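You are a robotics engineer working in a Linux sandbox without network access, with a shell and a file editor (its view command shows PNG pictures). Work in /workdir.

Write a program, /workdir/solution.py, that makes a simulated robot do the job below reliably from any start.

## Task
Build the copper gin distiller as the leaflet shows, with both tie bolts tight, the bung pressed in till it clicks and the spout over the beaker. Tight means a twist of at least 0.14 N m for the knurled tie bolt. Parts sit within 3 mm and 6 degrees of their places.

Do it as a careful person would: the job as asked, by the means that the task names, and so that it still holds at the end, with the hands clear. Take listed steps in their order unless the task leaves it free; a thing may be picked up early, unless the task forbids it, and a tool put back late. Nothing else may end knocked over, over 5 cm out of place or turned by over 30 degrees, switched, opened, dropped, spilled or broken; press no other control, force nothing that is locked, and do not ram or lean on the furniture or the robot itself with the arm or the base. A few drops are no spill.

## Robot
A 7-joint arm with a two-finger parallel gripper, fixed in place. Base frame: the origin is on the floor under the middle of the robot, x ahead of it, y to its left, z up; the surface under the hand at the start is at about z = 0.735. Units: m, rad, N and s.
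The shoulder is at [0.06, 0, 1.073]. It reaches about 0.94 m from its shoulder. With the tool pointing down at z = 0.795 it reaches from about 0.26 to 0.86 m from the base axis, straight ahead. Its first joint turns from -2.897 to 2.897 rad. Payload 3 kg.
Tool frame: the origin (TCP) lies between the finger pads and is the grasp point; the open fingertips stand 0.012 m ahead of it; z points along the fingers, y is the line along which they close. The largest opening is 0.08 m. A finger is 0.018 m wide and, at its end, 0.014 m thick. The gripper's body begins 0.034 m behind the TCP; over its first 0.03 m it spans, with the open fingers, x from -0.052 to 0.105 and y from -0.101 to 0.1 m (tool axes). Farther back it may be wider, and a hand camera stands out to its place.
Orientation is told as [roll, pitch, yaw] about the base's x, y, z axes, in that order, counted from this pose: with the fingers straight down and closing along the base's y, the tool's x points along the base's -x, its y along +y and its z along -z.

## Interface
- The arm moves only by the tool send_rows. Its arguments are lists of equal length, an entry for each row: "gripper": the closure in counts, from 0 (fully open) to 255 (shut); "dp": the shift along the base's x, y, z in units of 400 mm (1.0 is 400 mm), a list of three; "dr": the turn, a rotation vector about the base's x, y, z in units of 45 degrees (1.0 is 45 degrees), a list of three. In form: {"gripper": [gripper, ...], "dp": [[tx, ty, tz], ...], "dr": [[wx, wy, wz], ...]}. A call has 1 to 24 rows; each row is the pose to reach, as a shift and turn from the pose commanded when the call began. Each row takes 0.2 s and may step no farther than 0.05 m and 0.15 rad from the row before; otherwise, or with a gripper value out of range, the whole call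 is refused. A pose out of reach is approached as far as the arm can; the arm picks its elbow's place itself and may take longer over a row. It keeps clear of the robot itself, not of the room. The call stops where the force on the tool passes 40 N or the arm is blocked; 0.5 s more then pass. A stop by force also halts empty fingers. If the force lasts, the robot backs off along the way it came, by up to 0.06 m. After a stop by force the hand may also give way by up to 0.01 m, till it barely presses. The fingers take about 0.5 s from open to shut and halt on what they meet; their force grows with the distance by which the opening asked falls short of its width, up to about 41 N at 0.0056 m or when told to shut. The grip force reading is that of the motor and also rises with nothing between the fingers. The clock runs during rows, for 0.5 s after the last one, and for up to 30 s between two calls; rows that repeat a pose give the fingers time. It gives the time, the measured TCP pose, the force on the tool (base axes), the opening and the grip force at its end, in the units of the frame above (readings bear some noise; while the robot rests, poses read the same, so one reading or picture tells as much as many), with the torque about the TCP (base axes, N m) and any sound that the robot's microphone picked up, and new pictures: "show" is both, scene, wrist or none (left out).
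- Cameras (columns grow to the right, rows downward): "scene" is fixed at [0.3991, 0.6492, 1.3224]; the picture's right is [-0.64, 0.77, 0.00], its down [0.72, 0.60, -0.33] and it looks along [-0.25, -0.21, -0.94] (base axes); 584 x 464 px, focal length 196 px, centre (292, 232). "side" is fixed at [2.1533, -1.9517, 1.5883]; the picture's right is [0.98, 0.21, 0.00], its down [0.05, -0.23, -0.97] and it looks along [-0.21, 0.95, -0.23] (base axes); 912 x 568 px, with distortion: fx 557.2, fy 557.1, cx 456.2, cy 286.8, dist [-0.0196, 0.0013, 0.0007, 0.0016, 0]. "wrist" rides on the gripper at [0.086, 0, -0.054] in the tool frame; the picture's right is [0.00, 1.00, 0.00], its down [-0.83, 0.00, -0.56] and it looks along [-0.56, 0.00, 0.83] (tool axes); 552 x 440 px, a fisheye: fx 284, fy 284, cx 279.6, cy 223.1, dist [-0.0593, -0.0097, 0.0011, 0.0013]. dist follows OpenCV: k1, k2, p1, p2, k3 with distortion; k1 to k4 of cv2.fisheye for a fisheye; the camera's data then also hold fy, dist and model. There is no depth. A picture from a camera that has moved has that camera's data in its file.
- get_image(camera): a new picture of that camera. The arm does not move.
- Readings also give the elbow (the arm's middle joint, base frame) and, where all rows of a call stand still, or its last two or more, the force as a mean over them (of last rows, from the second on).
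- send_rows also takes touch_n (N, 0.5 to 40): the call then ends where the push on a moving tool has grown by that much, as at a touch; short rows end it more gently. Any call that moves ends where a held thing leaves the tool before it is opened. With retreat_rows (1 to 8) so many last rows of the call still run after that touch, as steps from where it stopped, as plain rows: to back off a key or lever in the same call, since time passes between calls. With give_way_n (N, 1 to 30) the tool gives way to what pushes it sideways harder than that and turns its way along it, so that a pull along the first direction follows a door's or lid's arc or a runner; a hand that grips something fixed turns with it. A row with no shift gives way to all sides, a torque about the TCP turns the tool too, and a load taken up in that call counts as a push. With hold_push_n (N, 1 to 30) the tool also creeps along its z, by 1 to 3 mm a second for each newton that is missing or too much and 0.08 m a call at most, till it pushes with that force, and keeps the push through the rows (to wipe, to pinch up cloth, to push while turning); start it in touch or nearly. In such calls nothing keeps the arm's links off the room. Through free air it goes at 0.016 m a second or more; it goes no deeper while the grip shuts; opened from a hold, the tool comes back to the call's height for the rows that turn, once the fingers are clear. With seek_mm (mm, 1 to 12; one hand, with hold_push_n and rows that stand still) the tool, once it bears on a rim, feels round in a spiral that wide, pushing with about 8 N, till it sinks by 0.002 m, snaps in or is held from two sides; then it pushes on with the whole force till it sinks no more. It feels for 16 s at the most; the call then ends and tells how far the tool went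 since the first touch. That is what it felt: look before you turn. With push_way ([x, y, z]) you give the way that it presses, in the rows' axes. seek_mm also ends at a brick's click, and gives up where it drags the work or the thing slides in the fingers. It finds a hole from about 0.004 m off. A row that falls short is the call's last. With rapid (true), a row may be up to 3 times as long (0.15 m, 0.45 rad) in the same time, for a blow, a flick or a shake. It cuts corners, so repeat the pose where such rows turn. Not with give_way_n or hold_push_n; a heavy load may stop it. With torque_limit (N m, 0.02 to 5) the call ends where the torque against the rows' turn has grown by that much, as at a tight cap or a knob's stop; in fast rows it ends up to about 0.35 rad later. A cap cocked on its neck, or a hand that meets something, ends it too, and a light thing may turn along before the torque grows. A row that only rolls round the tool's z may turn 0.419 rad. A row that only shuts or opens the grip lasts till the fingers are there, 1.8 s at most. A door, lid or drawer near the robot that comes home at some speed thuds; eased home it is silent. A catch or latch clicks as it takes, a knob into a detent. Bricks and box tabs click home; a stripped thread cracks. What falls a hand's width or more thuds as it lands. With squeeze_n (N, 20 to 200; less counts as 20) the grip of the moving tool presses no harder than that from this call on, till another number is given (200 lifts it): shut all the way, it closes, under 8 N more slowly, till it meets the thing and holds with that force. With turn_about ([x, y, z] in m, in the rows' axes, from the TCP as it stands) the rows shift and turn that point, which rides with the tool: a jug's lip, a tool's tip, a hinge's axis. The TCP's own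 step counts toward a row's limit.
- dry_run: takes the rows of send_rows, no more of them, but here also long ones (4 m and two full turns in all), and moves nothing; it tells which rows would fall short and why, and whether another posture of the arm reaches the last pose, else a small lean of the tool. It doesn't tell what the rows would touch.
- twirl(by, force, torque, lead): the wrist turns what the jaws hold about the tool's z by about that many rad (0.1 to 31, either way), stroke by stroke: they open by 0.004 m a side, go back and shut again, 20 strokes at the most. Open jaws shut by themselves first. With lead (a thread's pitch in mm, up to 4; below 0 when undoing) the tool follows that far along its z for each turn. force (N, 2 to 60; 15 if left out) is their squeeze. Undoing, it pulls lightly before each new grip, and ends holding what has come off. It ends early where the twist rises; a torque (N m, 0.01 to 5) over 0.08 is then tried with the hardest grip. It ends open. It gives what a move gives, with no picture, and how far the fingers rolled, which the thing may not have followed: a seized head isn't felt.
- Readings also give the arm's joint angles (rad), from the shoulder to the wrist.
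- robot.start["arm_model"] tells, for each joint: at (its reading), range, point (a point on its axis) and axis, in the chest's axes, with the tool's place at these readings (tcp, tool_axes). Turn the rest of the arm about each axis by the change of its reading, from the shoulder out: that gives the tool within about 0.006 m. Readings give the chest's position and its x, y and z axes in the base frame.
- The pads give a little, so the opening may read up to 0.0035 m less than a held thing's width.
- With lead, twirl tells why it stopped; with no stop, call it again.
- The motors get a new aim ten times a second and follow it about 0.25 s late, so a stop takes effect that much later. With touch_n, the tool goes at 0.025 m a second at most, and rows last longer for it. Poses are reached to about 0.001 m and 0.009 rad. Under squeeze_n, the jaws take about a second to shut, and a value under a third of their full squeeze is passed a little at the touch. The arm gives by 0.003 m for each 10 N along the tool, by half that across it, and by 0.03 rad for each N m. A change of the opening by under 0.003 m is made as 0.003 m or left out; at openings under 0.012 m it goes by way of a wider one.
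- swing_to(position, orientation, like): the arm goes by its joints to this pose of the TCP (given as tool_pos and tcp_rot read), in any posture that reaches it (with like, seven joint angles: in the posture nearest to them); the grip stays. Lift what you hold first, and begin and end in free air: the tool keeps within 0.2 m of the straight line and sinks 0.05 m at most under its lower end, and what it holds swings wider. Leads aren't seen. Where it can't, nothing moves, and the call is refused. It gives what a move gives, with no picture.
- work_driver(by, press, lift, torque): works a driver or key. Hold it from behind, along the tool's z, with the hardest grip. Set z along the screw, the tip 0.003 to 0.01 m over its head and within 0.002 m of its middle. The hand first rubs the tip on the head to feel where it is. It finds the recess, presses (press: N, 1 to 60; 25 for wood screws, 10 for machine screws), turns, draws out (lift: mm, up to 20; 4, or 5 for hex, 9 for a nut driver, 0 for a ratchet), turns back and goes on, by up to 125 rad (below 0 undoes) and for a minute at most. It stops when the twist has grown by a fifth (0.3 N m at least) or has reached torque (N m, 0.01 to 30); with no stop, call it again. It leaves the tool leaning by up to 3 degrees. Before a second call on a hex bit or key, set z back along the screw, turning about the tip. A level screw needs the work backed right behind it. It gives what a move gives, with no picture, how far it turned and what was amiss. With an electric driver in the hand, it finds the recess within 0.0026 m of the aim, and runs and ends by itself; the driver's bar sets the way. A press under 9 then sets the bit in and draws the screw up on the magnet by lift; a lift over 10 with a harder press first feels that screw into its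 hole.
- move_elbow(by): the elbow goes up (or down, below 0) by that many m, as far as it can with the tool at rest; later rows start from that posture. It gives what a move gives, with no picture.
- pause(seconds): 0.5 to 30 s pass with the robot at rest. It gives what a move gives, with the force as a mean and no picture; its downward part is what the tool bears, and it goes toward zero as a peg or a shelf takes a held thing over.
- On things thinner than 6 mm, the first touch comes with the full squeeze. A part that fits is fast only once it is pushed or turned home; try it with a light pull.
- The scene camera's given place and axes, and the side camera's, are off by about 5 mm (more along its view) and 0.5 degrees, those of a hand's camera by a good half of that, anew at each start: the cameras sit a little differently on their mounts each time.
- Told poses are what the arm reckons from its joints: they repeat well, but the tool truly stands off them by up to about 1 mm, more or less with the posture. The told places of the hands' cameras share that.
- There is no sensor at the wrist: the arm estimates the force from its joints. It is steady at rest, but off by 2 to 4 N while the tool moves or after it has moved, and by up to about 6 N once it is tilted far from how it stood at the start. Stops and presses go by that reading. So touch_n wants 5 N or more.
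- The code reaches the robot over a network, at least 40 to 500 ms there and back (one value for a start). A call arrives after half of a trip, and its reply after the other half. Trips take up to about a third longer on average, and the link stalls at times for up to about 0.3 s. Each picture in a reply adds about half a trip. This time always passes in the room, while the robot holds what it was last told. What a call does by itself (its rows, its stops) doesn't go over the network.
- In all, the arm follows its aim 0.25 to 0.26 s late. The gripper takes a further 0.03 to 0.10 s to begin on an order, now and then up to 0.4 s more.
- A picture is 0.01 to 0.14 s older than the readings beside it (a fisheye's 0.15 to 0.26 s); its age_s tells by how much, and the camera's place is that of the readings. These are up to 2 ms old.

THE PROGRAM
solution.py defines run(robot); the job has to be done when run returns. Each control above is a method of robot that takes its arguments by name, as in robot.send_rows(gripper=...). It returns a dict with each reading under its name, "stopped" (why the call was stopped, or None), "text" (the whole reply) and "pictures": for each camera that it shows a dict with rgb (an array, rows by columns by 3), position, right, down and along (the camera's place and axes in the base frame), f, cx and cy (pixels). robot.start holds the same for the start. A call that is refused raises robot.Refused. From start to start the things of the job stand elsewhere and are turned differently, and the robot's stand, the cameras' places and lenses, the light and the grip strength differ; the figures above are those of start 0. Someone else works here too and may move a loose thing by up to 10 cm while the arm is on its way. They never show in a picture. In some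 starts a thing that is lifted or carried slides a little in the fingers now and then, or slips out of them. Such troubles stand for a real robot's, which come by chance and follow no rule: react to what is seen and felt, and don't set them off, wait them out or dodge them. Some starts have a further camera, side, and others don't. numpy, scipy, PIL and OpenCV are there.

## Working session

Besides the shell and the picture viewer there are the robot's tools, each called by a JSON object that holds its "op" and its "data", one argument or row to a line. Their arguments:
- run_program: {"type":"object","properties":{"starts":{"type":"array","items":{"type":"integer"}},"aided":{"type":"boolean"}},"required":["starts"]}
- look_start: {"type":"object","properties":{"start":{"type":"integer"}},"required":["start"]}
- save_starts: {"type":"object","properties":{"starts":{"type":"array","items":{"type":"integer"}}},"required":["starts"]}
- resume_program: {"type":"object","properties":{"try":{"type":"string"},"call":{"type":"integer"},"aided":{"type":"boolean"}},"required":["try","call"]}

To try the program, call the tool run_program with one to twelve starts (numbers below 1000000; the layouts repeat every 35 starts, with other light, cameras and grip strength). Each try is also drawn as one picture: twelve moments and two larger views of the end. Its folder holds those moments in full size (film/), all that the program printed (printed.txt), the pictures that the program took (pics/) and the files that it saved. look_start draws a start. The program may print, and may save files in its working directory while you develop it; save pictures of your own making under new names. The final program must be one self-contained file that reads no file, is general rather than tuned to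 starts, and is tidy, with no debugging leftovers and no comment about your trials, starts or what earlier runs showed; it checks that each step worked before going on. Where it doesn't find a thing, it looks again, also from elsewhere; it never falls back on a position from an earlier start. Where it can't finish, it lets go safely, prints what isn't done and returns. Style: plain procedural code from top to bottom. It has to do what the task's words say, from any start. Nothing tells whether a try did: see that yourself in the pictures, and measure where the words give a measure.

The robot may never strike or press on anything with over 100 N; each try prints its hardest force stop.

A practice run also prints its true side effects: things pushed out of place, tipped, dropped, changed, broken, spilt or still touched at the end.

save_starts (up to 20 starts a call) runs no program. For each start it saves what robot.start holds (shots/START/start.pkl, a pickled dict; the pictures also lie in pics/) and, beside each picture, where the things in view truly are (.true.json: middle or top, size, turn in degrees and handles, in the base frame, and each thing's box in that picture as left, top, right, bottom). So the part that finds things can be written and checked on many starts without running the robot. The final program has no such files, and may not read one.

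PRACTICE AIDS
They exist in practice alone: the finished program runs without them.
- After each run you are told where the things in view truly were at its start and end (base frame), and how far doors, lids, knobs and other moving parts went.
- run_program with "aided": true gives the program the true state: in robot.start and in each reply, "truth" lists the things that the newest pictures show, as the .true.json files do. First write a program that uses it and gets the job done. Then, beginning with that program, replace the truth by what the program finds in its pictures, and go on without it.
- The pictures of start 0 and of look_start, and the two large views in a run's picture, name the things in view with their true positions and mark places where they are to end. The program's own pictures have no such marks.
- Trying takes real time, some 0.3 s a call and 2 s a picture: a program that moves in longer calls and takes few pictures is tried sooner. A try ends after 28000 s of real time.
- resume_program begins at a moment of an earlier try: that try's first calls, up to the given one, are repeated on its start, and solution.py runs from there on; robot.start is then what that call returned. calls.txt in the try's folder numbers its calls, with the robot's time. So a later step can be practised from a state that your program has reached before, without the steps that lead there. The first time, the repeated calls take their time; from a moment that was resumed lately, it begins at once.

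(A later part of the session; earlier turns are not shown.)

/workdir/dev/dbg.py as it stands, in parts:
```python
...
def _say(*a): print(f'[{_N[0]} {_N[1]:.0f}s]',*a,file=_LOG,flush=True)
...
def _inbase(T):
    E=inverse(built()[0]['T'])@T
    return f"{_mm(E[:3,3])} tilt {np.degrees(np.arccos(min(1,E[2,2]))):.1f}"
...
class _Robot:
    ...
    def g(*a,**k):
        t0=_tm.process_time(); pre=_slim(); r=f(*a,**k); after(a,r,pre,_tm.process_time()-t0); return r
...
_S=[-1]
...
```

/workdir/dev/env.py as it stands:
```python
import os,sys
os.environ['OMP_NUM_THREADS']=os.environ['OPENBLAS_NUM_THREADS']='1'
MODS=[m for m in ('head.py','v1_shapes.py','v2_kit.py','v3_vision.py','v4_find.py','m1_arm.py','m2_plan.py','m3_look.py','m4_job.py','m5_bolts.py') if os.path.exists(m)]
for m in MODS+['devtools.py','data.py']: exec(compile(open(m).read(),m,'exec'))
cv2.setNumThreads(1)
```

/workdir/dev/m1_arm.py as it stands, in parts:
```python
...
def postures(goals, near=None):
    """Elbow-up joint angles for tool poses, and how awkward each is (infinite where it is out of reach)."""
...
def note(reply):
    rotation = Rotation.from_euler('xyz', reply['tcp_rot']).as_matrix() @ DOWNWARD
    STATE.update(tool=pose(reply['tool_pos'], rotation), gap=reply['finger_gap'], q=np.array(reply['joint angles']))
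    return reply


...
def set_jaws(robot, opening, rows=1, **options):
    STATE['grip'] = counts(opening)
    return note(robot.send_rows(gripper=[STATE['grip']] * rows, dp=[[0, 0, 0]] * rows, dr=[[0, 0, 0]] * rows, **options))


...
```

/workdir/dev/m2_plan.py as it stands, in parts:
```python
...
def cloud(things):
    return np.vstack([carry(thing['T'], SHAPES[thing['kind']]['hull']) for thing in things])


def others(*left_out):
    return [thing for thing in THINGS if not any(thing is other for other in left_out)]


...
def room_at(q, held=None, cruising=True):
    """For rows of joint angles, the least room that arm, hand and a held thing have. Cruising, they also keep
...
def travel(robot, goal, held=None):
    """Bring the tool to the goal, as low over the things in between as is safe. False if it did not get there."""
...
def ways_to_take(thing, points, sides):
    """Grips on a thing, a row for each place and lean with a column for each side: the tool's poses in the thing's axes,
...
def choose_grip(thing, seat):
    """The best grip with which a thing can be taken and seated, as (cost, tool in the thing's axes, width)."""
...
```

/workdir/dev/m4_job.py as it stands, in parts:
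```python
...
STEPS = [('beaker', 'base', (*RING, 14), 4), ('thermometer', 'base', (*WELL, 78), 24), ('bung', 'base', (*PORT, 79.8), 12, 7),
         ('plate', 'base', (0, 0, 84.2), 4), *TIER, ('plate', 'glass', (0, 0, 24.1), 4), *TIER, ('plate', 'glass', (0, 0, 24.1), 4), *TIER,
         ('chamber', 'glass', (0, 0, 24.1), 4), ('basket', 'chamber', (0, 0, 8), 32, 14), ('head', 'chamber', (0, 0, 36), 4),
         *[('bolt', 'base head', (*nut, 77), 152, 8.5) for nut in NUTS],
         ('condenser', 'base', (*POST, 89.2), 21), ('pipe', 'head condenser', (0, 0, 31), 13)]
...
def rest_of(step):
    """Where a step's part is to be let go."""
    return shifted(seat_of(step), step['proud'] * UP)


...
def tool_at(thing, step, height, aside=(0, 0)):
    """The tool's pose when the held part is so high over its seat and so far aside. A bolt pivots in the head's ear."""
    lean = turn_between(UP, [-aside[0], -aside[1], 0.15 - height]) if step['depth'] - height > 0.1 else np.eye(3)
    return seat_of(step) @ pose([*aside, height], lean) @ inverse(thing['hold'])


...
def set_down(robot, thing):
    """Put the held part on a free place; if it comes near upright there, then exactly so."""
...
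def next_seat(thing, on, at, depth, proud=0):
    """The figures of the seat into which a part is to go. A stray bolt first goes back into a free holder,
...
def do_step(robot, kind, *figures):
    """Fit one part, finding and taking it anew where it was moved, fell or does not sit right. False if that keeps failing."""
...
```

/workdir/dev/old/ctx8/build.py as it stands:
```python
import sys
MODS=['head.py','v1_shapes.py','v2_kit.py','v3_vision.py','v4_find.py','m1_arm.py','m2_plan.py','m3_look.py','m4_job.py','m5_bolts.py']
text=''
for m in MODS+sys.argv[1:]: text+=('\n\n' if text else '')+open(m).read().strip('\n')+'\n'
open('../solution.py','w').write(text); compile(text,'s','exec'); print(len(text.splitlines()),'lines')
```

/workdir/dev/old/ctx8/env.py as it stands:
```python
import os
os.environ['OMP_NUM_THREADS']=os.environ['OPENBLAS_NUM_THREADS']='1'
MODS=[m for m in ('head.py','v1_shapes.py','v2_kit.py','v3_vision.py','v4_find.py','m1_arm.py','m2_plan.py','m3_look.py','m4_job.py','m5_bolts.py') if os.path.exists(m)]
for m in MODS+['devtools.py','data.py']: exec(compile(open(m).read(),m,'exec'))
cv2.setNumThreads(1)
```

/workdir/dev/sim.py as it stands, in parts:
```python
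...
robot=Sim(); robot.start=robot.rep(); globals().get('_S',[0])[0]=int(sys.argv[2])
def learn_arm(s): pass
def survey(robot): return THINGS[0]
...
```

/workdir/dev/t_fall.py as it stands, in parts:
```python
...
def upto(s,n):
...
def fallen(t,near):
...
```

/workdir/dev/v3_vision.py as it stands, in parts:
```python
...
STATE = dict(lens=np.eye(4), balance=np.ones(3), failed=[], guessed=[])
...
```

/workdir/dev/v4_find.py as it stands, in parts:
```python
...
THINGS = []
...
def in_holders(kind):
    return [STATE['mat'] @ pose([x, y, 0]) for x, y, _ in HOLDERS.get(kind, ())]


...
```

```bash
cd /workdir/dev; cat dbg.py build.py lg.sh lq.sh; cat sim.py | head -70
```

```text
import pickle as _pk, time as _tm, traceback as _tb, sys as _sys
_LOG=open('log.txt','w'); _REC=[]; _N=[0,0.0]; _TR={}
def _say(*a): print(f'[{_N[0]} {_N[1]:.0f}s]',*a,file=_LOG,flush=True)
def _mm(v): return np.round(np.asarray(v)*1000,1).tolist()
def _slim(): return [{k:v for k,v in t.items() if k!='views'} for t in THINGS]
def _inbase(T):
    E=inverse(built()[0]['T'])@T
    return f"{_mm(E[:3,3])} tilt {np.degrees(np.arccos(min(1,E[2,2]))):.1f}"
def report(*a):
    _say('REPORT',*[_inbase(x['T']) if isinstance(x,dict) else round(x,4) if isinstance(x,float) else x for x in a])
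class _Robot:
    def __init__(s,r): s.r=r; s.start=r.start; s.Refused=r.Refused
    def __getattr__(s,name):
        def call(**k):
            try: r=getattr(s.r,name)(**k)
            except s.r.Refused as e: _say(name,'REFUSED',e); raise
            _N[0]+=1; _N[1]=r.get('t',_N[1])
            if 'truth' in r: _TR[_N[0]]=r['truth']
            opts={a:b for a,b in k.items() if a not in('by','gripper','dp','dr','position','orientation','like','camera')}
            if name!='get_image' and (opts or r.get('stopped') or 'reach' in r['text'] or r.get('sound')):
                extra={a:b for a,b in r.items() if a not in ('t','tool_pos','tcp_rot','ft_force','torque','finger_gap','finger_force','joint angles','elbow','text','pictures','truth','chest position','chest axes','mean force','stopped','stops so far',"joints allow a turn about the tool's z of") and b is not None and not a.startswith('stopped in')}
                _say('  ',name,opts,'F',np.round(r['ft_force'],1).tolist(),'M',np.round(r['torque'],2).tolist(),'gap',r['finger_gap'],extra or '',_inbase(pose(r['tool_pos'])) if 'limit' in (r['stopped'] or '') and THINGS else '',(r['stopped'] or '').split(';')[0][:110])
            return r
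        return call
def _wrap(name,after):
    f=globals()[name]
    def g(*a,**k):
        t0=_tm.process_time(); pre=_slim(); r=f(*a,**k); after(a,r,pre,_tm.process_time()-t0); return r
    globals()[name]=g
def _rec(tag,view): _REC.append(dict(tag=tag,call=view.get('call'),gap=view['gap'],things=_slim(),lens=STATE['lens'],balance=STATE['balance'],mat=STATE['mat'],tool=STATE['tool']))
def _old(pre,thing): return pre[[t is thing for t in THINGS].index(True)]
_wrap('snap',lambda a,r,pre,dt:r.update(call=_N[0]))
_wrap('confirm',lambda a,r,pre,dt:(_say('confirm',a[0]['kind'],r,round(a[0]['score'],2),'d',_mm(middle(a[0]['kind'],a[0]['T'])-middle(a[0]['kind'],_old(pre,a[0])['T'])),_inbase(a[0]['T'])),_rec('confirm '+a[0]['kind'],a[1])))
def _gh(a,r,pre,dt):
    o=_old(pre,a[0])['hold']; n=a[0]['hold']; k=a[0]['kind']; _REC.append(dict(tag='hold',call=_N[0],kind=k,old=o,new=n,tool=STATE['tool'],doubt=a[2],state={}))
    _say('hold',k,round(a[0]['score'],2),'d',_mm(middle(k,n)-middle(k,o)),'rot',np.degrees(Rotation.from_matrix(n[:3,:3]@o[:3,:3].T).as_rotvec()).round(1).tolist())
_wrap('gauge_hold',_gh)
_wrap('gauge_still',lambda a,r,pre,dt:(_say('still d',_mm(THINGS[0]['T'][:3,3]-pre[0]['T'][:3,3]),*[t['kind']+' '+_inbase(t['T']) for t in a[1] if t['kind']!='base']),_rec('still',a[0])))
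_wrap('take_stock',lambda a,r,pre,dt:_say('stock',f'{dt:.0f}s',*[f"{t['kind']} {t['score']:.2f} {_inbase(t['T'])};" for t in THINGS[len(pre):]],'MISSING',missing()))
_wrap('choose_grip',lambda a,r,pre,dt:_say('grip' if r[0]<5 else 'GRIP',a[0]['kind'],f'{r[0]:.1f} lean {np.degrees(np.arctan2(r[1][2,0],-r[1][2,2])):.0f} w{r[2]*1000:.0f} {dt:.1f}s'))
_wrap('choose_pinch',lambda a,r,pre,dt:_say('PINCH',a[0]['kind'],f'{r[0]:.1f} w{r[2]*1000:.0f} {dt:.1f}s',r[1] is not None and _mm(r[1][:3,3]),r[1] is not None and round(np.degrees(np.arccos(-(a[0]['T']@r[1])[2,2]*.9999)))))
_wrap('pick_out',lambda a,r,pre,dt:_say('pick_out',r,f'{dt:.0f}s'))
_wrap('matches',lambda a,r,pre,dt:_REC.append(dict(tag='matches',kind=a[0],calls=[(v['call'],v['gap']) for v in a[1]],guesses=a[3],count=a[4],spots=(a[2].min(0),a[2].max(0)) if len(a[2]) else None,found=r[:6],call=_N[0],things=pre,state=dict(STATE),arm=ARM)))
_wrap('seated',lambda a,r,pre,dt:(r or _say('NOT SEATED'),_rec('seated '+a[1]['kind'],a[3][0])))
_wrap('take',lambda a,r,pre,dt:r or _say('TAKE FAILED'))
_wrap('travel',lambda a,r,pre,dt:(not r or dt>3) and _say('travel',r,f'{dt:.1f}s'))
def _ck(a,r,pre,dt):
    _REC.append(dict(tag='state',call=_N[0],things=_slim(),state=dict(STATE),arm=ARM)); _say('DONE' if r is not False else 'FAILED',a[1])
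_wrap('do_step',_ck)
_wrap('fasten',lambda a,r,pre,dt:_ck((0,'fasten'),r,pre,dt))
_wrap('survey',lambda a,r,pre,dt:_ck((0,'survey'),r,pre,dt))
_IDS={116035: 0, 194423: 1, 114244: 2, 84848: 3, 205433: 4, 119263: 5, 86612: 6, 73710: 7, 81700: 8, 91107: 9, 81756: 10, 114267: 11, 108141: 12, 125499: 13, 91147: 14, 116008: 15, 92872: 16, 152941: 17, 89415: 18, 92938: 19, 114210: 20, 122770: 21, 121014: 22, 91103: 23, 119270: 24, 127234: 25, 108135: 26, 86622: 27, 89348: 28, 122742: 29, 122734: 30, 81672: 31, 108071: 32, 116038: 33, 125434: 34}
_S=[-1]
_run=run
def run(robot):
    w=robot.start.get('pictures',{}).get('scene'); _S[0]=_IDS.get(int(round(float(np.dot(w['position'],[1e4,3e4,7e4])))),-1) if w else -1; _say('start',_S[0])
    try: _run(_Robot(robot))
    except Exception: _say(*[l for l in _tb.format_exc().splitlines() if '^^' not in l and '~~' not in l and '_tm.' not in l and 'in g' not in l][-7:]); print(_tb.format_exc()[-60:])
    _say('END cpu',_tm.process_time())
    _pk.dump(dict(rec=_REC,truth=_TR),open('rec.pkl','wb'))
import sys,re
MODS=['head.py','v1_shapes.py','v2_kit.py','v3_vision.py','v4_find.py','m1_arm.py','m2_plan.py','m3_look.py','m4_job.py','m5_bolts.py']
text=''
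for m in MODS+sys.argv[1:]: text+=('\n\n' if text else '')+open(m).read().strip('\n')+'\n'
if len(sys.argv)==1:
    text=re.sub(r'^ *report\(.*\n','',text,flags=re.M)
    for a,b in (('not THINGS and ',''),('list(enumerate(STEPS))[len(built()) - 1:]','enumerate(STEPS)'),(', bodies=bodies)',')')):
        assert text.count(a)==1,a
        text=text.replace(a,b)
    assert 'report' not in text
open('../solution.py','w').write(text); compile(text,'s','exec'); print(len(text.splitlines()),'lines')
#!/bin/bash
# compact log: lg.sh run from to
grep -v "drift\|\] grip\|DONE\|squeeze_n\|'touch_n': 8} F.*[0-9]  $" /workdir/runs/$1/log.txt | awk -v a=${2:-0} -v b=${3:-99999} '{n=substr($1,2)+0; if(n>=a&&n<=b)print}' | sed -e 's/ [0-9]*s\]//; s/^\[//; s/send_rows //; s/REPORT //; s/, /,/g; s/: the force on the tool changed by as much as was asked//; s/ M \[[^]]*\]//; s/   */ /g' | cut -c1-${4:-150}
#!/bin/bash
./lg.sh $1 ${2:-0} ${3:-99999} 400 | grep -v " still d\| hold \|confirm .* True\|touch_n.*[0-9] *$\| placed \|stock\|pick_out True\|GRIP .* inf\| found \|LOST\|travel True" | sed 's/\(inspect [a-z]* [^t]*tilt [0-9.]* [0-9.]*\).*/\1/; s/ (the readings.*//; s/the force on the tool passed its //' | cut -c1-${4:-130}
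"""sim.py RUN START [slip rate] [seed]: smoke test of ../solution.py (a dbg build) in a crude world without physics, from RUN's survey"""
import os,sys,json,pickle
os.environ['OMP_NUM_THREADS']=os.environ['OPENBLAS_NUM_THREADS']='1'
os.makedirs(f'/tmp/sim{sys.argv[2]}',exist_ok=True); os.chdir(f'/tmp/sim{sys.argv[2]}')
exec(compile(open('/workdir/solution.py').read().replace('solids=solids)','solids=solids, bodies=bodies)').replace('if not survey(robot)','if False'),'/workdir/solution.py','exec')); cv2.setNumThreads(1)
r=[r for r in pickle.load(open(f'/workdir/runs/{sys.argv[1]}/rec.pkl','rb'))['rec'] if r['tag']=='state'][0]
THINGS[:]=[{**t,'views':[]} for t in r['things']]; STATE.update(r['state'],balance=np.ones(3)); ARM.update(r['arm'])
W=[dict(kind=t['kind'],T=t['T'].copy()) for t in THINGS]; CAM=json.load(open('/workdir/start0/pics/000_wrist.json'))
RGB=np.array([(200,95,40),(205,160,40),(170,25,25),(235,235,235),(200,200,200),(90,90,95),(170,170,165)]); SLIP=float((sys.argv+[0])[3]); G=np.random.default_rng(int((sys.argv+[0,0])[4]))
class Sim:
    class Refused(Exception): pass
    T,q,gap,held=STATE['tool'],STATE['q'],0.08,None
    def rep(s,stopped=None,**k): return dict(t=0,ft_force=[0]*3,torque=[0]*3,tool_pos=s.T[:3,3],tcp_rot=Rotation.from_matrix(s.T[:3,:3]@DOWNWARD).as_euler('xyz'),finger_gap=s.gap,stopped=stopped,text='',**{'joint angles':s.q},**k)
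    def fall(s,w,sure=False):
        k,T=w['kind'],w['T']; B=inverse(STATE['mat'])@T; s.held=None
        for H in in_holders(k):
            if np.linalg.norm((H-T)[:2,3])<0.004 and B[2,3]<0.045 and T[2,2]>0.95: w['T']=H; return
        if not sure and s.seat is not None and np.linalg.norm((s.seat-T)[:3,3])<0.02: w['T']=shifted(T,(s.seat-T)[:3,3]); return
        R=headings(k,*([(0,0)]+LIES[k])[G.integers(1+len(LIES[k])) if (T[2,2]<0.95 or sure) and k!='bolt' else int(k=='bolt')]); R=R[G.integers(len(R))]
        for n in range(200):
            p=middle(k,T)+G.normal(size=3)*0.002*n; p[2]=ground(p[None])[0]; w['T']=resting(k,p[None],R)[0]
            if abs(p[2]-STATE['mat'][2,3])<1e-4 and cKDTree(cloud([o for o in W if o is not w])).query(cloud([w]))[0].min()>0.004: break
    seat=None
    def send_rows(s,gripper,dp,dr,**k):
        P=pose(s.T[:3,3]+0.4*np.array(dp),turn(np.array(dr)*np.pi/4)@s.T[:3,:3]); A=np.vstack([s.T[None],P]); ask=0.08*(1-gripper[0]/255)
        assert len(P)<=24 and np.linalg.norm(np.diff(A[:,:3,3],axis=0),axis=1).max()<0.05 and np.linalg.norm(Rotation.from_matrix(A[1:,:3,:3]@A[:-1,:3,:3].transpose(0,2,1)).as_rotvec(),axis=1).max()<0.15
        if s.held and ask>s.gap: s.fall(s.held)
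        if not s.held and ask<0.001<s.gap:
            for w in W:
                c=carry(inverse(s.T),cloud([w])); c=c[(np.abs(c)<[0.009,s.gap/2,0.012]).all(1)]
                if len(c) and w['kind'] in KIT: s.held=w; s.gap=np.ptp(c[:,1]); s.hold=pose([0,-(c[:,1].max()+c[:,1].min())/2,0])@inverse(s.T)@w['T']; s.left=G.integers(3,25) if G.random()<SLIP else 1e9; break
        if not s.held: s.gap=ask
        for T in P:
            s.q=postures(T[None],s.q)[0][0]; s.T=T
            if s.held:
                s.held['T']=T@s.hold; s.left-=1
                if s.left<0: s.fall(s.held,True); s.gap=0; return s.rep('the held thing left the tool')
                if 'touch_n' in k and s.seat is not None and np.linalg.norm((s.held['T']-s.seat)[:2,3])<0.01 and (s.held['T']-s.seat)[2,3]<0: return s.rep('touch')
        if k.get('touch_n',0)>=20:
            [w.update(T=shifted(w['T'],-0.007*UP)) for w in W if w['kind']=='bung']; return s.rep('touch',heard='snap')
        return s.rep()
    def swing_to(s,position,orientation,like): s.q=np.array(like); s.T=pose(position,Rotation.from_euler('xyz',orientation).as_matrix()@DOWNWARD); return s.rep()
    def twirl(s,by,torque,**k):
        w=min([w for w in W if w['kind']=='bolt'],key=lambda w:np.linalg.norm((w['T']-s.T)[:2,3])); head=[w for w in W if w['kind']=='head'][0]
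        n=np.clip(((w['T']-head['T'])[2,3]+0.142)*6283,0,by); w['T']=shifted(w['T'],-n/6283*UP); return s.rep('torque asked' if n<by else None,**{'fingers rolled':n})
    def get_image(s,camera):
        told=s.T@MOUNT; C=inverse(told@STATE['lens']); im=np.full((440,552,3),130,np.uint8); polys=[]; a=np.linspace(0,2*np.pi,25)
        for w in W:
            sh,L=SHAPES[w['kind']],C@w['T']; c=middle(w['kind'],L)
            if w['kind']!='holders' and (np.linalg.norm(c)>0.7 or c[2]<0): continue
            for x,y,pr in sh['bodies']:
                for i,(p,n) in enumerate(zip(pr,pr[1:]+pr[:1])):
                    u,v=[carry(L,np.c_[x+r*np.cos(a),y+r*np.sin(a),z+0*a]/1000) for r,z,_ in (p,n)]; Q=np.stack([u[:-1],u[1:],v[1:],v[:-1]],1)
                    N=np.cross(Q[:,2]-Q[:,0],Q[:,3]-Q[:,1]); col=(RGB[p[2]]*(0.55+0.45*(i*0.41%1))).tolist(); ok=((N*Q[:,0]).sum(1)<0)&(Q[...,2].min(1)>0.01)
                    polys+=[(np.linalg.norm(q,axis=1).mean(),uv,col) for q,uv in zip(Q[ok],to_pixels(CAM,Q[ok]))]
            for l in sh['lines'][sh['lines'][:,6]>0]:
                p,d=carry(L,l[:3]),L[:3,:3]@l[3:6]*0.002; e=unit(np.cross(d,p))*l[6]
                if p[2]>0.02: polys.append((np.linalg.norm(p),to_pixels(CAM,np.array([p-d-e,p+d-e,p+d+e,p-d+e])),RGB[0].tolist()))
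        for _,uv,col in sorted(polys,key=lambda e:-e[0]): cv2.fillConvexPoly(im,np.round(uv*16).astype(np.int32),col,cv2.LINE_8,4)
        return s.rep(pictures=dict(wrist={**CAM,'rgb':im,'position':told[:3,3],'right':told[:3,0],'down':told[:3,1],'along':told[:3,2]}))
robot=Sim(); robot.start=robot.rep(); globals().get('_S',[0])[0]=int(sys.argv[2])
def learn_arm(s): pass
def survey(robot): return THINGS[0]
_cs=choose_spin
def choose_spin(thing,step):
    robot.seat=None if step['on'][0]['kind']=='sheath' else shifted(seat_of(step),step['proud']*(step['kind']!='basket')*UP); return _cs(thing,step)
if len(sys.argv)>5: exec(sys.argv[5])
import resource,time; (_run(_Robot(robot)) if '_run' in globals() else run(robot)); print('ended',round(time.process_time()),'s',resource.getrusage(0).ru_maxrss//1024,'MB')
```

```bash
cd /workdir/dev; sed -n 1,215p v4_find.py
```

```text
# ---------------------------------------------------------------- finding things

THINGS = []


def ground(points):
    """The height of the table, the mat, its pads, the still's board or its boiler under points."""
    x, y, _ = np.moveaxis(carry(inverse(STATE['mat']), points), -1, 0)
    level = np.full(x.shape, -MAT_HEIGHT)
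    for (x0, x1, y0, y1), height in ((MAT, 0), (BOARD, BOARD_HEIGHT)):
        level[(x > x0) & (x < x1) & (y > y0) & (y < y1)] = height
    for px, py, radius, height in [(*pad, PAD_RADIUS, PAD_HEIGHT) for pad in PADS] + [(0, 0, BOILER_RADIUS, BOILER_HEIGHT)]:
        level[np.hypot(x - px, y - py) < radius] = height
    return STATE['mat'][2, 3] + level


def height_over_ground(poses, points):
    """For each pose, how high over the ground the lowest of the points is that ride with it."""
    points = (poses[:, :3, :3] @ points.T + poses[:, :3, 3:]).transpose(0, 2, 1)
    return (points[..., 2] - ground(points)).min(1)


def table_spots(kind):
    step = 0.003 if size_of(kind) < 0.025 else 0.005
    spots = carry(STATE['mat'], lattice(np.arange(-0.52, 0.57, step), np.arange(TABLE_FRONT, 0.25, step), [0]))
    return np.c_[spots[:, :2], ground(spots)]


def spots_round(kind, centre, radius):
    spots = table_spots(kind)
    far = np.linalg.norm((spots - centre)[:, :2], axis=1)
    return spots[far < far.min() + radius]


def resting(kind, spots, rotations):
    """Poses of a part in the rotations, with its middle over the spots and its lowest point as high as they are."""
    shape = SHAPES[kind]
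    shifts = -rotations @ shape['middle']
    shifts[..., 2] = -(rotations[..., 2, :] @ shape['hull'].T).min(-1)
    return pose(spots + shifts, rotations).reshape(-1, 4, 4)


def size_of(kind):
    return np.linalg.norm(SHAPES[kind]['hull'] - SHAPES[kind]['middle'], axis=1).max()


def middle(kind, T):
    return T[..., :3, :3] @ SHAPES[kind]['middle'] + T[..., :3, 3]


def peaks(kind, poses, scores, count, apart=0.015):
    """The best few poses that lie apart from each other."""
    places, scores, best = middle(kind, poses)[:, :2], scores.copy(), []
    while len(best) < count and scores.max() > 0.01:
        best.append(poses[scores.argmax()])
        scores[np.linalg.norm(places - places[scores.argmax()], axis=1) < apart] = 0
    return best


def judge(kind, T, views, tint=0.85, screens=()):
    return float(rate(kind, T[None], views, 0.0005, 232, tint, screens)[0])


def cover(view, things):
    """Note how far off the view shows known things, so that a search skips what is not well in front of them,
    and blank the long edges of mat and table, between which anything would seem to lie."""
    view['known'][:] = 9
    pieces = [carry(inverse(camera(view)) @ thing['T'], piece) for thing in things for piece in SHAPES[thing['kind']]['pieces']]
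    pieces = [c[c[:, 2] > 0.3 * np.linalg.norm(c, axis=1)] for c in pieces]
    for distance, c in sorted([(c[:, 2].min(), c) for c in pieces if len(c)], key=lambda entry: -entry[0]):
        paint(view['known'], to_pixels(view, c), float(distance) - 0.04, 2)
    for y, z, x0, x1 in ((MAT[2], -0.003, *MAT[:2]), (MAT[3], 0, *MAT[:2]), (TABLE_FRONT, -MAT_HEIGHT, -0.7, 0.6)):
        c = carry(inverse(camera(view)) @ STATE['mat'], lattice(np.linspace(x0, x1, 90), [y], [z]))
        line = to_pixels(view, c[c[:, 2] > 0.3 * np.linalg.norm(c, axis=1)])
        cv2.polylines(view['mask'], [np.round(line).astype(np.int32)], False, 0, 7)


def explain(view, things):
    """Take the outlines of known things out of a view's edges, so that they don't pass for something else."""
    for kind, T in things:
        edge = outline(SHAPES[kind], carry(inverse(T), camera(view)[:3, 3]))
        edge = edge[in_sight(view, carry(T, edge[:, :3]))]
        dashes = project(view, carry(T, edge[:, None, :3] + edge[:, None, 3:6] * [[-0.002], [0.002]]))
        cv2.polylines(view['edges'], list(np.round(dashes).astype(np.int32)), False, (0, 0), 2)
    view['blur'] = None


def find_base(views, level):
    """The still's base, from pictures taken high over the table, and how well it matches."""
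    spots = lattice(np.arange(-0.3, 0.95, 0.008), np.arange(-0.9, 0.9, 0.008), [level])
    spots = spots[np.abs(np.hypot(spots[:, 0], spots[:, 1]) - 0.6) < 0.32]
    found = []
    for T in peaks('base', pose(spots), rate('base', pose(spots), views, 0.005), 4, 0.05):
        near = T[:3, 3] + lattice(*[np.arange(-0.012, 0.013, 0.004)] * 2, [0])
        poses = pose(near[:, None], turn_z(np.radians(np.arange(0, 360, 5)))).reshape(-1, 4, 4)
        T = fit('base', poses[rate('base', poses, views, 0.003, 120).argmax()], views, (0.01, 0.01, 0.005, 0, 0, 0.1))
        found.append((judge('base', T, views), T))
    return max(found, key=lambda entry: entry[0], default=(0, None))


def calibrate(T, views):
    """Fit the base and the camera's true seat on the hand to close pictures from all round."""
    rows, offsets = [np.diag([0.02] * 3 + [0.1] * 3)], [np.zeros(6)]
    for view in views:
        steps = lattice(*[np.arange(-0.012, 0.0121, 0.0015)] * 2, [-0.006, 0, 0.006]) @ camera(view)[:3, :3].T
        seen = shifted(T, steps)[rate('base', shifted(T, steps), [view], 0.001, 200).argmax()]
        seen = fit('base', seen, [view], (0.005, 0.005, 0.005, 0, 0, 0.05))
        rows.append(np.hstack([np.eye(3), -camera(view)[:3, :3]]))
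        offsets.append(seen[:3, 3] - T[:3, 3])
    change = np.linalg.lstsq(np.vstack(rows), np.concatenate(offsets), rcond=None)[0]
    STATE['lens'] = STATE['lens'] @ pose(change[3:])
    return fit('base', shifted(T, change[:3]), views, (0.01, 0.01, 0.01, 0, 0, 0.05), (4, 4, 3, 3, 2, 2, 2, 2), lens=True)


def balance_white(views):
    spots = carry(STATE['mat'], lattice(np.linspace(*MAT[:2], 40), np.linspace(MAT[2], -0.09, 10), [0]))
    grey = np.median(np.vstack([sample(view['rgb'], project(view, spots)[None])[0][in_sight(view, spots)] for view in views]), 0)
    STATE['balance'] = grey.mean() / grey
    for view in views:
        sort_colours(view)


def find_scenery(kind, views, angles):
    """Something large that stands on the table round the mat, or None."""
    B = STATE['mat']
    spots = lattice(np.arange(-0.75, 0.7, 0.01), np.arange(-0.3, 0.45, 0.01), [-MAT_HEIGHT])
    spots = spots[(spots[:, 0] < MAT[0]) | (spots[:, 0] > MAT[1]) | (spots[:, 1] > MAT[3])]
    poses = B @ pose(spots[:, None], turn_z(np.array(angles))).reshape(-1, 4, 4)
    found = [fit(kind, T, views, (0.01, 0.01, 0, 0, 0, 0.1), (8, 6, 4, 3, 2))
             for T in peaks(kind, poses, rate(kind, poses, views, 0.006), 4)]
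    return max([(judge(kind, T, views), T) for T in found], key=lambda entry: entry[0], default=(0, None))


def holder_of(kind, T):
    """The point about which a part pivots if it stands in one of its holders, else None."""
    for spot in HOLDERS.get(kind, ()):
        if T[2, 2] > 0.97 and np.linalg.norm(carry(T, spot[2] * UP) - carry(STATE['mat'], spot)) < 0.014:
            return carry(STATE['mat'], spot)
    return None


def in_holders(kind):
    return [STATE['mat'] @ pose([x, y, 0]) for x, y, _ in HOLDERS.get(kind, ())]


def freedom_of(kind, T, shift=0.005, tilt=0.15):
    """The moves that a fit may make: round parts are not turned about their axis, and a part in a holder pivots in it."""
    moves, pivot = np.zeros((6, 6)), holder_of(kind, T)
    moves[:3, :3], moves[3:, 3:] = shift * np.eye(3), tilt * T[:3, :3] * [1, 1, kind not in ROUND]
    if pivot is not None:
        moves = moves * [0.1, 0.1, 0.3, 0.15 if kind == 'bolt' else 0.6, 0.15, 0.1]
        moves[:3, 3:] = np.cross(moves[3:, 3:].T, middle(kind, T) - pivot).T
    return moves


def nearest(views, point):
    around = point + lattice(*[[-0.008, 0, 0.008]] * 3)
    return sorted([view for view in views if in_sight(view, around).mean() > 0.25],
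                  key=lambda view: np.linalg.norm(camera(view)[:3, 3] - point))[:5]


def search(kind, views, spots, rotations, count):
    """The likeliest rough poses of a part that rests on one of the spots in one of the rotations."""
    scores = np.array([rate(kind, resting(kind, spots, R), views, 0.0025, 36) for R in rotations])
    turns, places = np.unravel_index(np.argsort(-scores.ravel())[:min(3000, 40 + scores.size // 30)], scores.shape)
    poses = resting(kind, spots[places] + lattice([-0.0012, 0.0012], [-0.0012, 0.0012], [0])[:, None], rotations[turns])
    return peaks(kind, poses, rate(kind, poses, views, 0.0012, 120) + 0.3 * np.tile(scores[turns, places], 4), count)


def headings(kind, tilt, spin):
    """The rotations of a part that lies so tilted and turned, all round in steps that suit its size."""
    count = 1 if kind in ROUND and tilt % 180 == 0 else int(size_of(kind) * 1000)
    return turn_z(np.arange(count) * 2 * np.pi / count) @ turn([np.radians(tilt), 0, 0]) @ turn_z(np.radians(spin))


def scatter(kind, T, moves, count):
    """Poses strewn round T within about three times the moves, and how far off each one is."""
    centre = middle(kind, T)
    draws = np.random.default_rng(0).normal(size=(count, moves.shape[1])) * np.linspace(0, 1.8, count)[:, None] ** 0.5
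    changes = draws @ moves.T
    return pose(centre + changes[:, :3], turn(changes[:, 3:])) @ shifted(T, -centre), (draws ** 2).sum(1)


def close_in(kind, T, views, screens=()):
    """The best match of a part, however it is tilted, near a rough pose, and its score. Near the ground it rests on that."""
    views, hull = nearest(views, middle(kind, T)), spread(SHAPES[kind]['hull'][::-1], 200)
    grounded = height_over_ground(T[None], hull)[0] < 0.012
    if kind in ('head', 'condenser'):
        steps = np.arange(-0.008, 0.0081, 0.004)
        poses = (T @ pose(lattice(steps, steps, [0])[:, None], turn_z(np.radians(np.arange(0, 360, 8))))).reshape(-1, 4, 4)
        T = poses[rate(kind, poses, views, 0.002, 160).argmax()]
    for scale in (1, 0.6, 0.3):
        poses = scatter(kind, T, freedom_of(kind, T, 0.003 * scale, min(0.2, 0.008 / size_of(kind)) * scale), 1500)[0]
        poses[:, 2, 3] -= grounded * height_over_ground(poses, hull)
        T = poses[rate(kind, poses, views, 0.0025 * scale, 100).argmax()]
    T = fit(kind, T, views, freedom_of(kind, T, 0.002, 0.1), (3, 2, 2, 2), screens)
    return judge(kind, T, views, screens=screens), T


def refit(kind, T, views, moves, screens=(), bonus=1.04):
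    """The best match of a part within about three times the moves from pose T, and its score by edges alone.
    The match nearest to T gets the bonus."""
    poses, offsets = scatter(kind, T, moves, 2500)
    scores = rate(kind, poses, views, 0.0012, 100, 0) - 0.002 * offsets
    found = [fit(kind, start, views, moves * 0.5, (4, 3, 2, 2, 2), screens) for start in (T, *poses[np.argsort(-scores)[:9:3]])]
    scores = np.array([judge(kind, match, views, 0, screens) for match in found])
    best = (scores * [bonus, 1, 1, 1]).argmax()
    return scores[best], found[best]


def align_spout(T, views):
    """The condenser's pose, turned about its axis to where the views show its spout."""
    spin = np.r_[np.cross(T[:3, 2], middle('spout', T) - T[:3, 3]), T[:3, 2]]
    return refit('spout', T, views, 0.05 * spin[:, None], [('condenser', T)])[1]
```

```bash
cd /workdir/dev; cat > x8.py <<'EOF'
_put=put; _DROPS=[0]
class _Done(Exception): pass
def put(robot,thing,step):
    if step['on'][0]['kind']=='sheath': 
        r=_put(robot,thing,step); _say('TO HOLDER',r); return r
    _say('RECOVERED' if _DROPS[0] else 'FIRST',_DROPS[0])
    if _DROPS[0]==3 or _N[0]>520: raise _Done()
    _DROPS[0]+=1; g=np.random.default_rng(_N[0]+_S[0]); goal=tool_at(thing,step,step['depth']+0.025)
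    for k in range(60):
        share=[0,g.uniform(0.1,0.35),g.uniform(0.35,0.7)][(_DROPS[0]+_S[0])%3]; T=STATE['tool'].copy()
        T[:2,3]+=share*(goal-T)[:2,3]+g.normal(size=2)*0.015; T[2,3]+=g.uniform(0.02,0.17); q,c=postures(T[None])
        if c[0]<3 and room_at(q,thing)[0]>0.026 and travel(robot,T,thing): break
    _say('TEST DROP',_inbase(STATE['tool']@thing['hold'])); set_jaws(robot,thing['width']+0.004,4)
    return False
def _run(robot):
    learn_arm(robot.start); note(robot.start); STATE['grip']=0; survey(robot)
    try:
        for k in range(3):
            n=_DROPS[0]; do_step(robot,'bolt','base',(0,-46,77),152,8.5)
            if n==_DROPS[0]: break
    except _Done: _say('harness done'); set_down(robot,[t for t in THINGS if t['kind']=='bolt' and 'hold' in t][-1]) if 0 else 0
EOF
python build.py dbg.py x8.py; timeout 570 python sim.py 027_start27 27 0 1; sed -e 's/, /,/g' /tmp/sim27/log.txt | grep -v "send_rows\|still d\| hold \|\] grip" | cut -c1-140 | head -60
```

```text
1877 lines
The bolt slipped out of the fingers.
Looking for the bolt again.
Looking for the bolt again.
Looking for the bolt again.
Looking for the bolt again.
Looking for the bolt again.
Looking for the bolt again.
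Looking for the bolt again.
The bolt slipped out of the fingers.
Looking for the bolt again.
Looking for the bolt again.
The bolt slipped out of the fingers.
Looking for the bolt again.
Looking for the bolt again.
ended 548 s 408 MB
[6 0s] confirm bolt True 0.68 d [0.1,0.2,0.7] [460.5,49.6,0.3] tilt 1.4
[9 0s] confirm bolt True 0.66 d [-0.0,-0.0,-0.3] [460.4,49.6,0.0] tilt 1.3
[11 0s] FIRST 0
[14 0s] TEST DROP [356.3,40.0,219.9] tilt 1.3
[16 0s] REPORT LOST bolt [356.3,40.0,219.9] tilt 1.3
[32 0s] REPORT found bolt 0.5172 [317.7,129.3,7.5] tilt 88.4 0.3757 [324.5,128.7,16.6] tilt 91.9 0.3077 [306.0,128.1,-1.1] tilt 85.3 0.1729 
[48 0s] REPORT inspect bolt 0.5097 [316.4,129.1,7.6] tilt 88.5 0.5079 [316.7,129.0,6.7] tilt 88.2 0.5069 [315.1,129.2,12.0] tilt 90.0 0.3073
[48 0s] pick_out True 29s
[48 0s] GRIP bolt inf lean 170 w22 0.5s
[48 0s] PINCH bolt 11.4 w6 0.6s [-0.0,5.8,116.4] 15
[54 0s] confirm bolt True 0.64 d [-0.3,-0.2,-0.4] [316.9,128.8,6.7] tilt 88.1
[57 0s] confirm bolt True 0.73 d [0.1,0.0,-0.3] [316.8,128.9,6.5] tilt 88.2
[66 0s] REPORT set down bolt True [305.7,-80.5,0.6] tilt 38.5
[82 0s] REPORT found bolt 0.5278 [181.8,-23.7,6.3] tilt 87.6 0.266 [188.8,-8.9,12.6] tilt 90.1 0.2381 [175.8,-43.6,21.1] tilt 93.2 0.2333 [4
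[95 0s] REPORT inspect bolt 0.5632 [181.5,-24.1,9.4] tilt 89.0 0.5616 [181.8,-24.1,8.2] tilt 88.7 0.2643 [177.9,-44.0,42.1] tilt 100.8 0.207
[95 0s] pick_out True 26s
[95 0s] GRIP bolt inf lean 170 w22 0.6s
[95 0s] PINCH bolt 14.4 w16 0.5s [3.8,17.9,160.2] 1
[101 0s] confirm bolt True 0.56 d [1.0,-1.0,0.7] [182.1,-24.6,6.8] tilt 86.8
[104 0s] confirm bolt True 0.42 d [0.9,0.4,1.3] [182.6,-21.1,13.2] tilt 90.3
[114 0s] REPORT set down bolt True [133.8,-124.4,7.1] tilt 89.1
[129 0s] REPORT found bolt 0.4696 [-11.8,-69.2,12.4] tilt 90.0 0.3723 [-8.6,-66.7,20.1] tilt 92.9 0.2746 [-21.0,-78.2,13.7] tilt 90.4 0.2362
[144 0s] REPORT inspect bolt 0.5089 [-12.0,-69.1,13.4] tilt 90.3 0.5088 [-12.0,-69.1,13.4] tilt 90.3 0.4171 [-9.5,-66.9,20.1] tilt 92.7 0.08
[144 0s] pick_out True 28s
[144 0s] GRIP bolt inf lean 170 w22 0.6s
[144 0s] PINCH bolt 9.1 w6 0.7s [0.0,2.0,114.7] 1
[149 0s] confirm bolt True 0.54 d [-0.5,-0.5,-2.8] [-11.5,-69.5,7.5] tilt 88.2
[152 0s] confirm bolt True 0.64 d [-0.0,0.1,-0.7] [-11.7,-69.6,6.7] tilt 88.2
[161 0s] REPORT set down bolt True [301.9,-79.4,0.5] tilt 35.3
[177 0s] REPORT found bolt 0.5166 [342.9,-80.2,6.8] tilt 88.0 0.5084 [343.1,-80.0,18.8] tilt 92.2 0.2937 [346.1,-70.9,19.5] tilt 92.3 0.1952
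[191 0s] REPORT inspect bolt 0.568 [342.9,-80.3,9.4] tilt 89.1 0.5668 [342.8,-80.3,9.4] tilt 89.1 0.3609 [339.8,-88.9,23.5] tilt 94.1 0.2168
[191 0s] pick_out True 25s
[191 0s] GRIP bolt inf lean 170 w22 0.6s
[191 0s] PINCH bolt 10.7 w6 0.5s [0.0,6.0,120.8] 1
[196 0s] confirm bolt True 0.64 d [-0.1,-0.3,0.0] [343.1,-80.5,9.2] tilt 88.9
[199 0s] confirm bolt True 0.43 d [-0.0,-0.1,-0.5] [343.2,-80.6,8.2] tilt 88.6
[207 0s] REPORT set down bolt True [305.5,-28.5,0.4] tilt 38.8
[223 0s] REPORT found bolt 0.5522 [197.6,1.7,7.4] tilt 88.3 0.2976 [205.3,9.9,20.7] tilt 92.9 0.2814 [188.3,-8.6,21.6] tilt 93.2 0.2406 [280
[236 0s] REPORT inspect bolt 0.5381 [197.5,2.0,7.8] tilt 88.4 0.5377 [197.4,2.0,8.9] tilt 88.8 0.3166 [191.3,-5.8,3.8] tilt 87.2 0.0595 [158
[236 0s] pick_out True 25s
[236 0s] GRIP bolt inf lean 170 w22 0.5s
[236 0s] PINCH bolt 12.0 w6 0.4s [0.0,8.3,109.2] 35
[241 0s] confirm bolt True 0.53 d [-0.1,0.2,-0.2] [197.2,1.7,7.3] tilt 88.2
[244 0s] confirm bolt True 0.63 d [-0.1,-0.1,-0.2] [197.2,1.5,6.8] tilt 88.0
[252 0s] REPORT set down bolt True [-195.8,-62.3,1.0] tilt 48.2
[267 0s] REPORT found bolt 0.557 [-235.6,-238.3,8.8] tilt 88.7 0.385 [-228.7,-240.1,8.5] tilt 88.8 0.2829 [-132.9,62.2,28.5] tilt 96.1 0.258
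[280 0s] REPORT inspect bolt 0.5796 [-235.4,-238.5,10.4] tilt 89.4 0.5749 [-235.4,-238.6,11.0] tilt 89.6 0.4428 [-231.9,-239.8,22.8] tilt 93
[280 0s] pick_out True 25s
[280 0s] GRIP bolt 15.0 lean 85 w22 1.4s
[286 0s] confirm bolt True 0.63 d [2.2,-0.7,-0.1] [-234.6,-236.3,8.3] tilt 87.9
[289 0s] confirm bolt True 0.7 d [-1.5,0.6,-0.8] [-235.4,-237.7,9.0] tilt 89.0
[302 0s] REPORT bolt short 0.0185 False
[302 0s] TO HOLDER True
[318 0s] REPORT found bolt 0.6478 [458.4,51.9,0.3] tilt 0.7 0.6476 [459.1,50.6,0.3] tilt 0.2 0.2652 [456.3,50.7,7.1] tilt 1.1
[331 0s] REPORT inspect bolt 0.7011 [458.5,51.3,0.3] tilt 0.5 0.6899 [460.7,51.4,0.3] tilt 0.5 0.0306 [451.1,-45.0,1.7] tilt 70.6 0.0259 [38
[331 0s] pick_out True 22s
[337 0s] confirm bolt True 0.68 d [0.0,-0.0,-0.0] [459.7,50.4,0.3] tilt 0.0
[340 0s] confirm bolt True 0.62 d [0.0,-0.0,-0.1] [459.7,50.4,0.2] tilt 0.1
[342 0s] RECOVERED 1
[345 0s] TEST DROP [247.9,22.2,139.7] tilt 0.1
```

```bash
cd /workdir/dev; cat t_grip.py | head -20; cat > t_bolt.py <<'EOF'
import sys; sys.argv=['x',sys.argv[1],'0']
exec(open('t_fall.py').read().split("if __name__=='__main__':\n  res")[0])
for s in range(int(sys.argv[1]),35,2):
    out=[]
    for n in (15,16,15,16,15,16):
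        t,step,seat=upto(s,n); lie=fallen(t,True)
        st=dict(next_seat(t,*STEPS[n][1:]),kind='bolt')
        g,w,taking=ways_to_take(t,cloud(others(t)),72)
        c,G,w=choose_grip(t,rest_of(st))
        out.append('%4.1f/%4.1f(%4.0f)'%(taking.min(),c,np.degrees(np.arctan2(G[2,0],-G[2,2]))))
    H=in_holders('bolt')
    print(s,'r %.2f %.2f'%tuple(np.linalg.norm(h[:2,3]) for h in H),' '.join(out),flush=True)
EOF
(python t_bolt.py 0 > a.txt 2>&1 & python t_bolt.py 1 > b.txt 2>&1; wait); sort -n a.txt b.txt
```

```text
exec(open('env.py').read())
import sys,lay
def report(*a): pass
def scene(s):
    d=pickle.load(open(f'../shots/{s}/start.pkl','rb')); learn_arm(d); note(d)
    tr=lay.truth(s); o,R2,y=lay.frame(tr)
    B=pose([*o,0.744],turn_z(np.radians(y)))@pose([-0.305,0.125,0]); STATE['mat']=B
    THINGS[:]=[dict(kind='base',T=B),dict(kind='holders',T=B),dict(kind='counter',T=B@pose(COUNTER)),dict(kind='bin',T=B@pose([-.616,.132,-.009])),dict(kind='box',T=B@pose([.482,.2,-.009])),dict(kind='leaflet',T=B@pose([-.17,.135,-.009]))]
    for x in (.4,.46): THINGS.append(dict(kind='bolt',T=B@pose([x,.05,0])))
    THINGS.append(dict(kind='bung',T=B@pose([-.06,-.165,0])))
    for t in tr:
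        k=NAME[t['name']]
        if k in('bolt','bung'): continue
        T=pose([*t['centre'][:2],t['foot_top_z'][0]+0.003*(t['tilt']>5)],turn_z(np.radians(t['yaw'])))
        if k=='condenser': T=T@pose([0,0.0116,0])
        THINGS.append(dict(kind=k,T=T))
if __name__=='__main__':
  for s in map(int,sys.argv[1:]):
    scene(s); line=f'{s} '; t0=time.time()
    for kind,on,at,depth,*proud in STEPS:
0 r 0.70 0.72  inf/ inf( 170)  inf/ inf( 170)  inf/ inf( 170)  inf/ inf( 170) 11.1/11.5(  90)  inf/ inf( 170)
1 r 0.74 0.77 11.6/13.0(  95)  inf/ inf( 170)  inf/ inf( 170) 11.0/12.2( -85)  inf/ inf( 170) 10.9/12.1( -85)
2 r 0.70 0.72  inf/ inf( 170)  4.4/ 4.7(  75)  inf/ inf( 170)  inf/ inf( 170)  inf/ inf( 170)  inf/ inf( 170)
3 r 0.64 0.66  inf/ inf( 170) 15.8/16.8( -90)  4.7/ 4.8(  75)  inf/ inf( 170)  inf/ inf( 170)  inf/ inf( 170)
4 r 0.56 0.59  inf/ inf( 170)  inf/ inf( 170)  inf/ inf( 170)  5.8/ 5.8(  75)  inf/ inf( 170) 11.8/12.9( 110)
5 r 0.81 0.84  inf/ inf( 170)  inf/ inf( 170)  5.3/ 5.7(  75)  inf/ inf( 170)  inf/ inf( 170)  5.7/ 6.1(  75)
6 r 0.66 0.68  inf/ inf( 170) 10.9/11.6( -75)  inf/ inf( 170)  inf/ inf( 170)  inf/ inf( 170)  4.0/ 4.2(  75)
7 r 0.64 0.66  inf/ inf( 170)  inf/ inf( 170)  inf/ inf( 170)  5.8/ 6.1(  75)  inf/ inf( 170)  6.0/ 6.3(  75)
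8 r 0.56 0.59  inf/ inf( 170)  inf/ inf( 170)  inf/ inf( 170)  5.2/ 5.2(  75)  5.3/ 5.3(  75)  inf/ inf( 170)
9 r 0.61 0.63  inf/ inf( 170)  inf/ inf( 170)  inf/ inf( 170)  inf/ inf( 170)  inf/ inf( 170)  inf/ inf( 170)
10 r 0.75 0.77  inf/ inf( 170)  inf/ inf( 170)  6.0/ 6.3(  75)  5.3/ 5.6(  75)  inf/ inf( 170)  inf/ inf( 170)
11 r 0.74 0.77 12.2/14.1( 100)  inf/ inf( 170)  4.8/ 5.1(  75) 11.0/11.3(  75)  inf/ inf( 170)  inf/ inf( 170)
12 r 0.66 0.68  inf/ inf( 170)  inf/ inf( 170)  inf/ inf( 170)  5.6/ 5.8(  75)  inf/ inf( 170)  inf/ inf( 170)
13 r 0.65 0.68  7.4/ 7.6(  75)  inf/ inf( 170) 14.0/16.0( 110)  inf/ inf( 170)  inf/ inf( 170)  inf/ inf( 170)
14 r 0.74 0.77  inf/ inf( 170)  inf/ inf( 170)  inf/ inf( 170)  inf/ inf( 170)  inf/ inf( 170) 11.5/12.0( -85)
15 r 0.74 0.77 12.3/12.9(  95) 11.0/11.5( -85)  inf/ inf( 170)  inf/ inf( 170) 10.9/11.7(  90)  4.5/ 4.8(  75)
16 r 0.56 0.59  inf/ inf( 170) 12.6/13.4(  95)  inf/ inf( 170)  inf/ inf( 170)  inf/ inf( 170) 15.0/15.0( -80)
17 r 0.74 0.77  inf/ inf( 170)  inf/ inf( 170)  inf/ inf( 170)  inf/ inf( 170)  inf/ inf( 170)  inf/ inf( 170)
18 r 0.63 0.66  inf/ inf( 170)  inf/ inf( 170)  5.4/ 5.5(  75)  inf/ inf( 170)  inf/ inf( 170) 12.7/13.8( -85)
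19 r 0.74 0.77 12.5/13.1(  95)  inf/ inf( 170)  inf/ inf( 170)  inf/ inf( 170) 11.7/14.3( -90)  inf/ inf( 170)
20 r 0.70 0.72  inf/ inf( 170)  inf/ inf( 170)  inf/ inf( 170)  inf/ inf( 170)  inf/ inf( 170)  inf/ inf( 170)
21 r 0.61 0.63 12.8/13.1(  90)  4.7/ 4.9(  75)  inf/ inf( 170)  inf/ inf( 170)  inf/ inf( 170)  inf/ inf( 170)
22 r 0.69 0.71  6.4/ 6.7(  75)  inf/ inf( 170)  inf/ inf( 170)  4.0/ 4.2(  75)  inf/ inf( 170)  inf/ inf( 170)
23 r 0.64 0.66  inf/ inf( 170) 14.2/14.6( 100)  inf/ inf( 170)  inf/ inf( 170) 12.6/12.9(  90)  inf/ inf( 170)
24 r 0.56 0.59  inf/ inf( 170)  inf/ inf( 170)  inf/ inf( 170)  5.2/ 5.2(  75)  inf/ inf( 170)  7.1/ 7.1(  75)
25 r 0.71 0.73  inf/ inf( 170) 12.6/14.1(  95)  inf/ inf( 170)  5.0/ 5.3(  75)  inf/ inf( 170)  inf/ inf( 170)
26 r 0.68 0.70  inf/ inf( 170)  inf/ inf( 170)  inf/ inf( 170)  inf/ inf( 170)  inf/ inf( 170)  7.5/ 7.7(  75)
27 r 0.61 0.63  inf/ inf( 170)  inf/ inf( 170) 12.6/13.0( 105)  5.3/ 5.3(  75)  5.0/ 5.0(  75)  inf/ inf( 170)
28 r 0.68 0.70  inf/ inf( 170)  4.0/ 4.2(  75)  inf/ inf( 170)  inf/ inf( 170)  inf/ inf( 170)  6.6/ 6.8(  75)
29 r 0.72 0.75  inf/ inf( 170)  inf/ inf( 170)  inf/ inf( 170)  4.2/ 4.5(  75)  inf/ inf( 170)  inf/ inf( 170)
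30 r 0.70 0.72  inf/ inf( 170)  inf/ inf( 170)  inf/ inf( 170)  inf/ inf( 170)  inf/ inf( 170)  inf/ inf( 170)
31 r 0.69 0.71  inf/ inf( 170)  3.9/ 4.2(  75)  inf/ inf( 170)  inf/ inf( 170) 12.5/12.8(  75)  7.6/ 7.8(  75)
32 r 0.66 0.68 11.2/13.1( -95)  inf/ inf( 170) 12.6/13.0(  95)  inf/ inf( 170)  4.1/ 4.3(  75)  inf/ inf( 170)
33 r 0.79 0.81  inf/ inf( 170)  inf/ inf( 170) 15.4/17.2( 100)  inf/ inf( 170)  inf/ inf( 170)  inf/ inf( 170)
34 r 0.70 0.72  inf/ inf( 170)  4.5/ 4.8(  75)  4.1/ 4.3(  75) 13.2/14.0( 110)  6.7/ 6.9(  75)  inf/ inf( 170)
```

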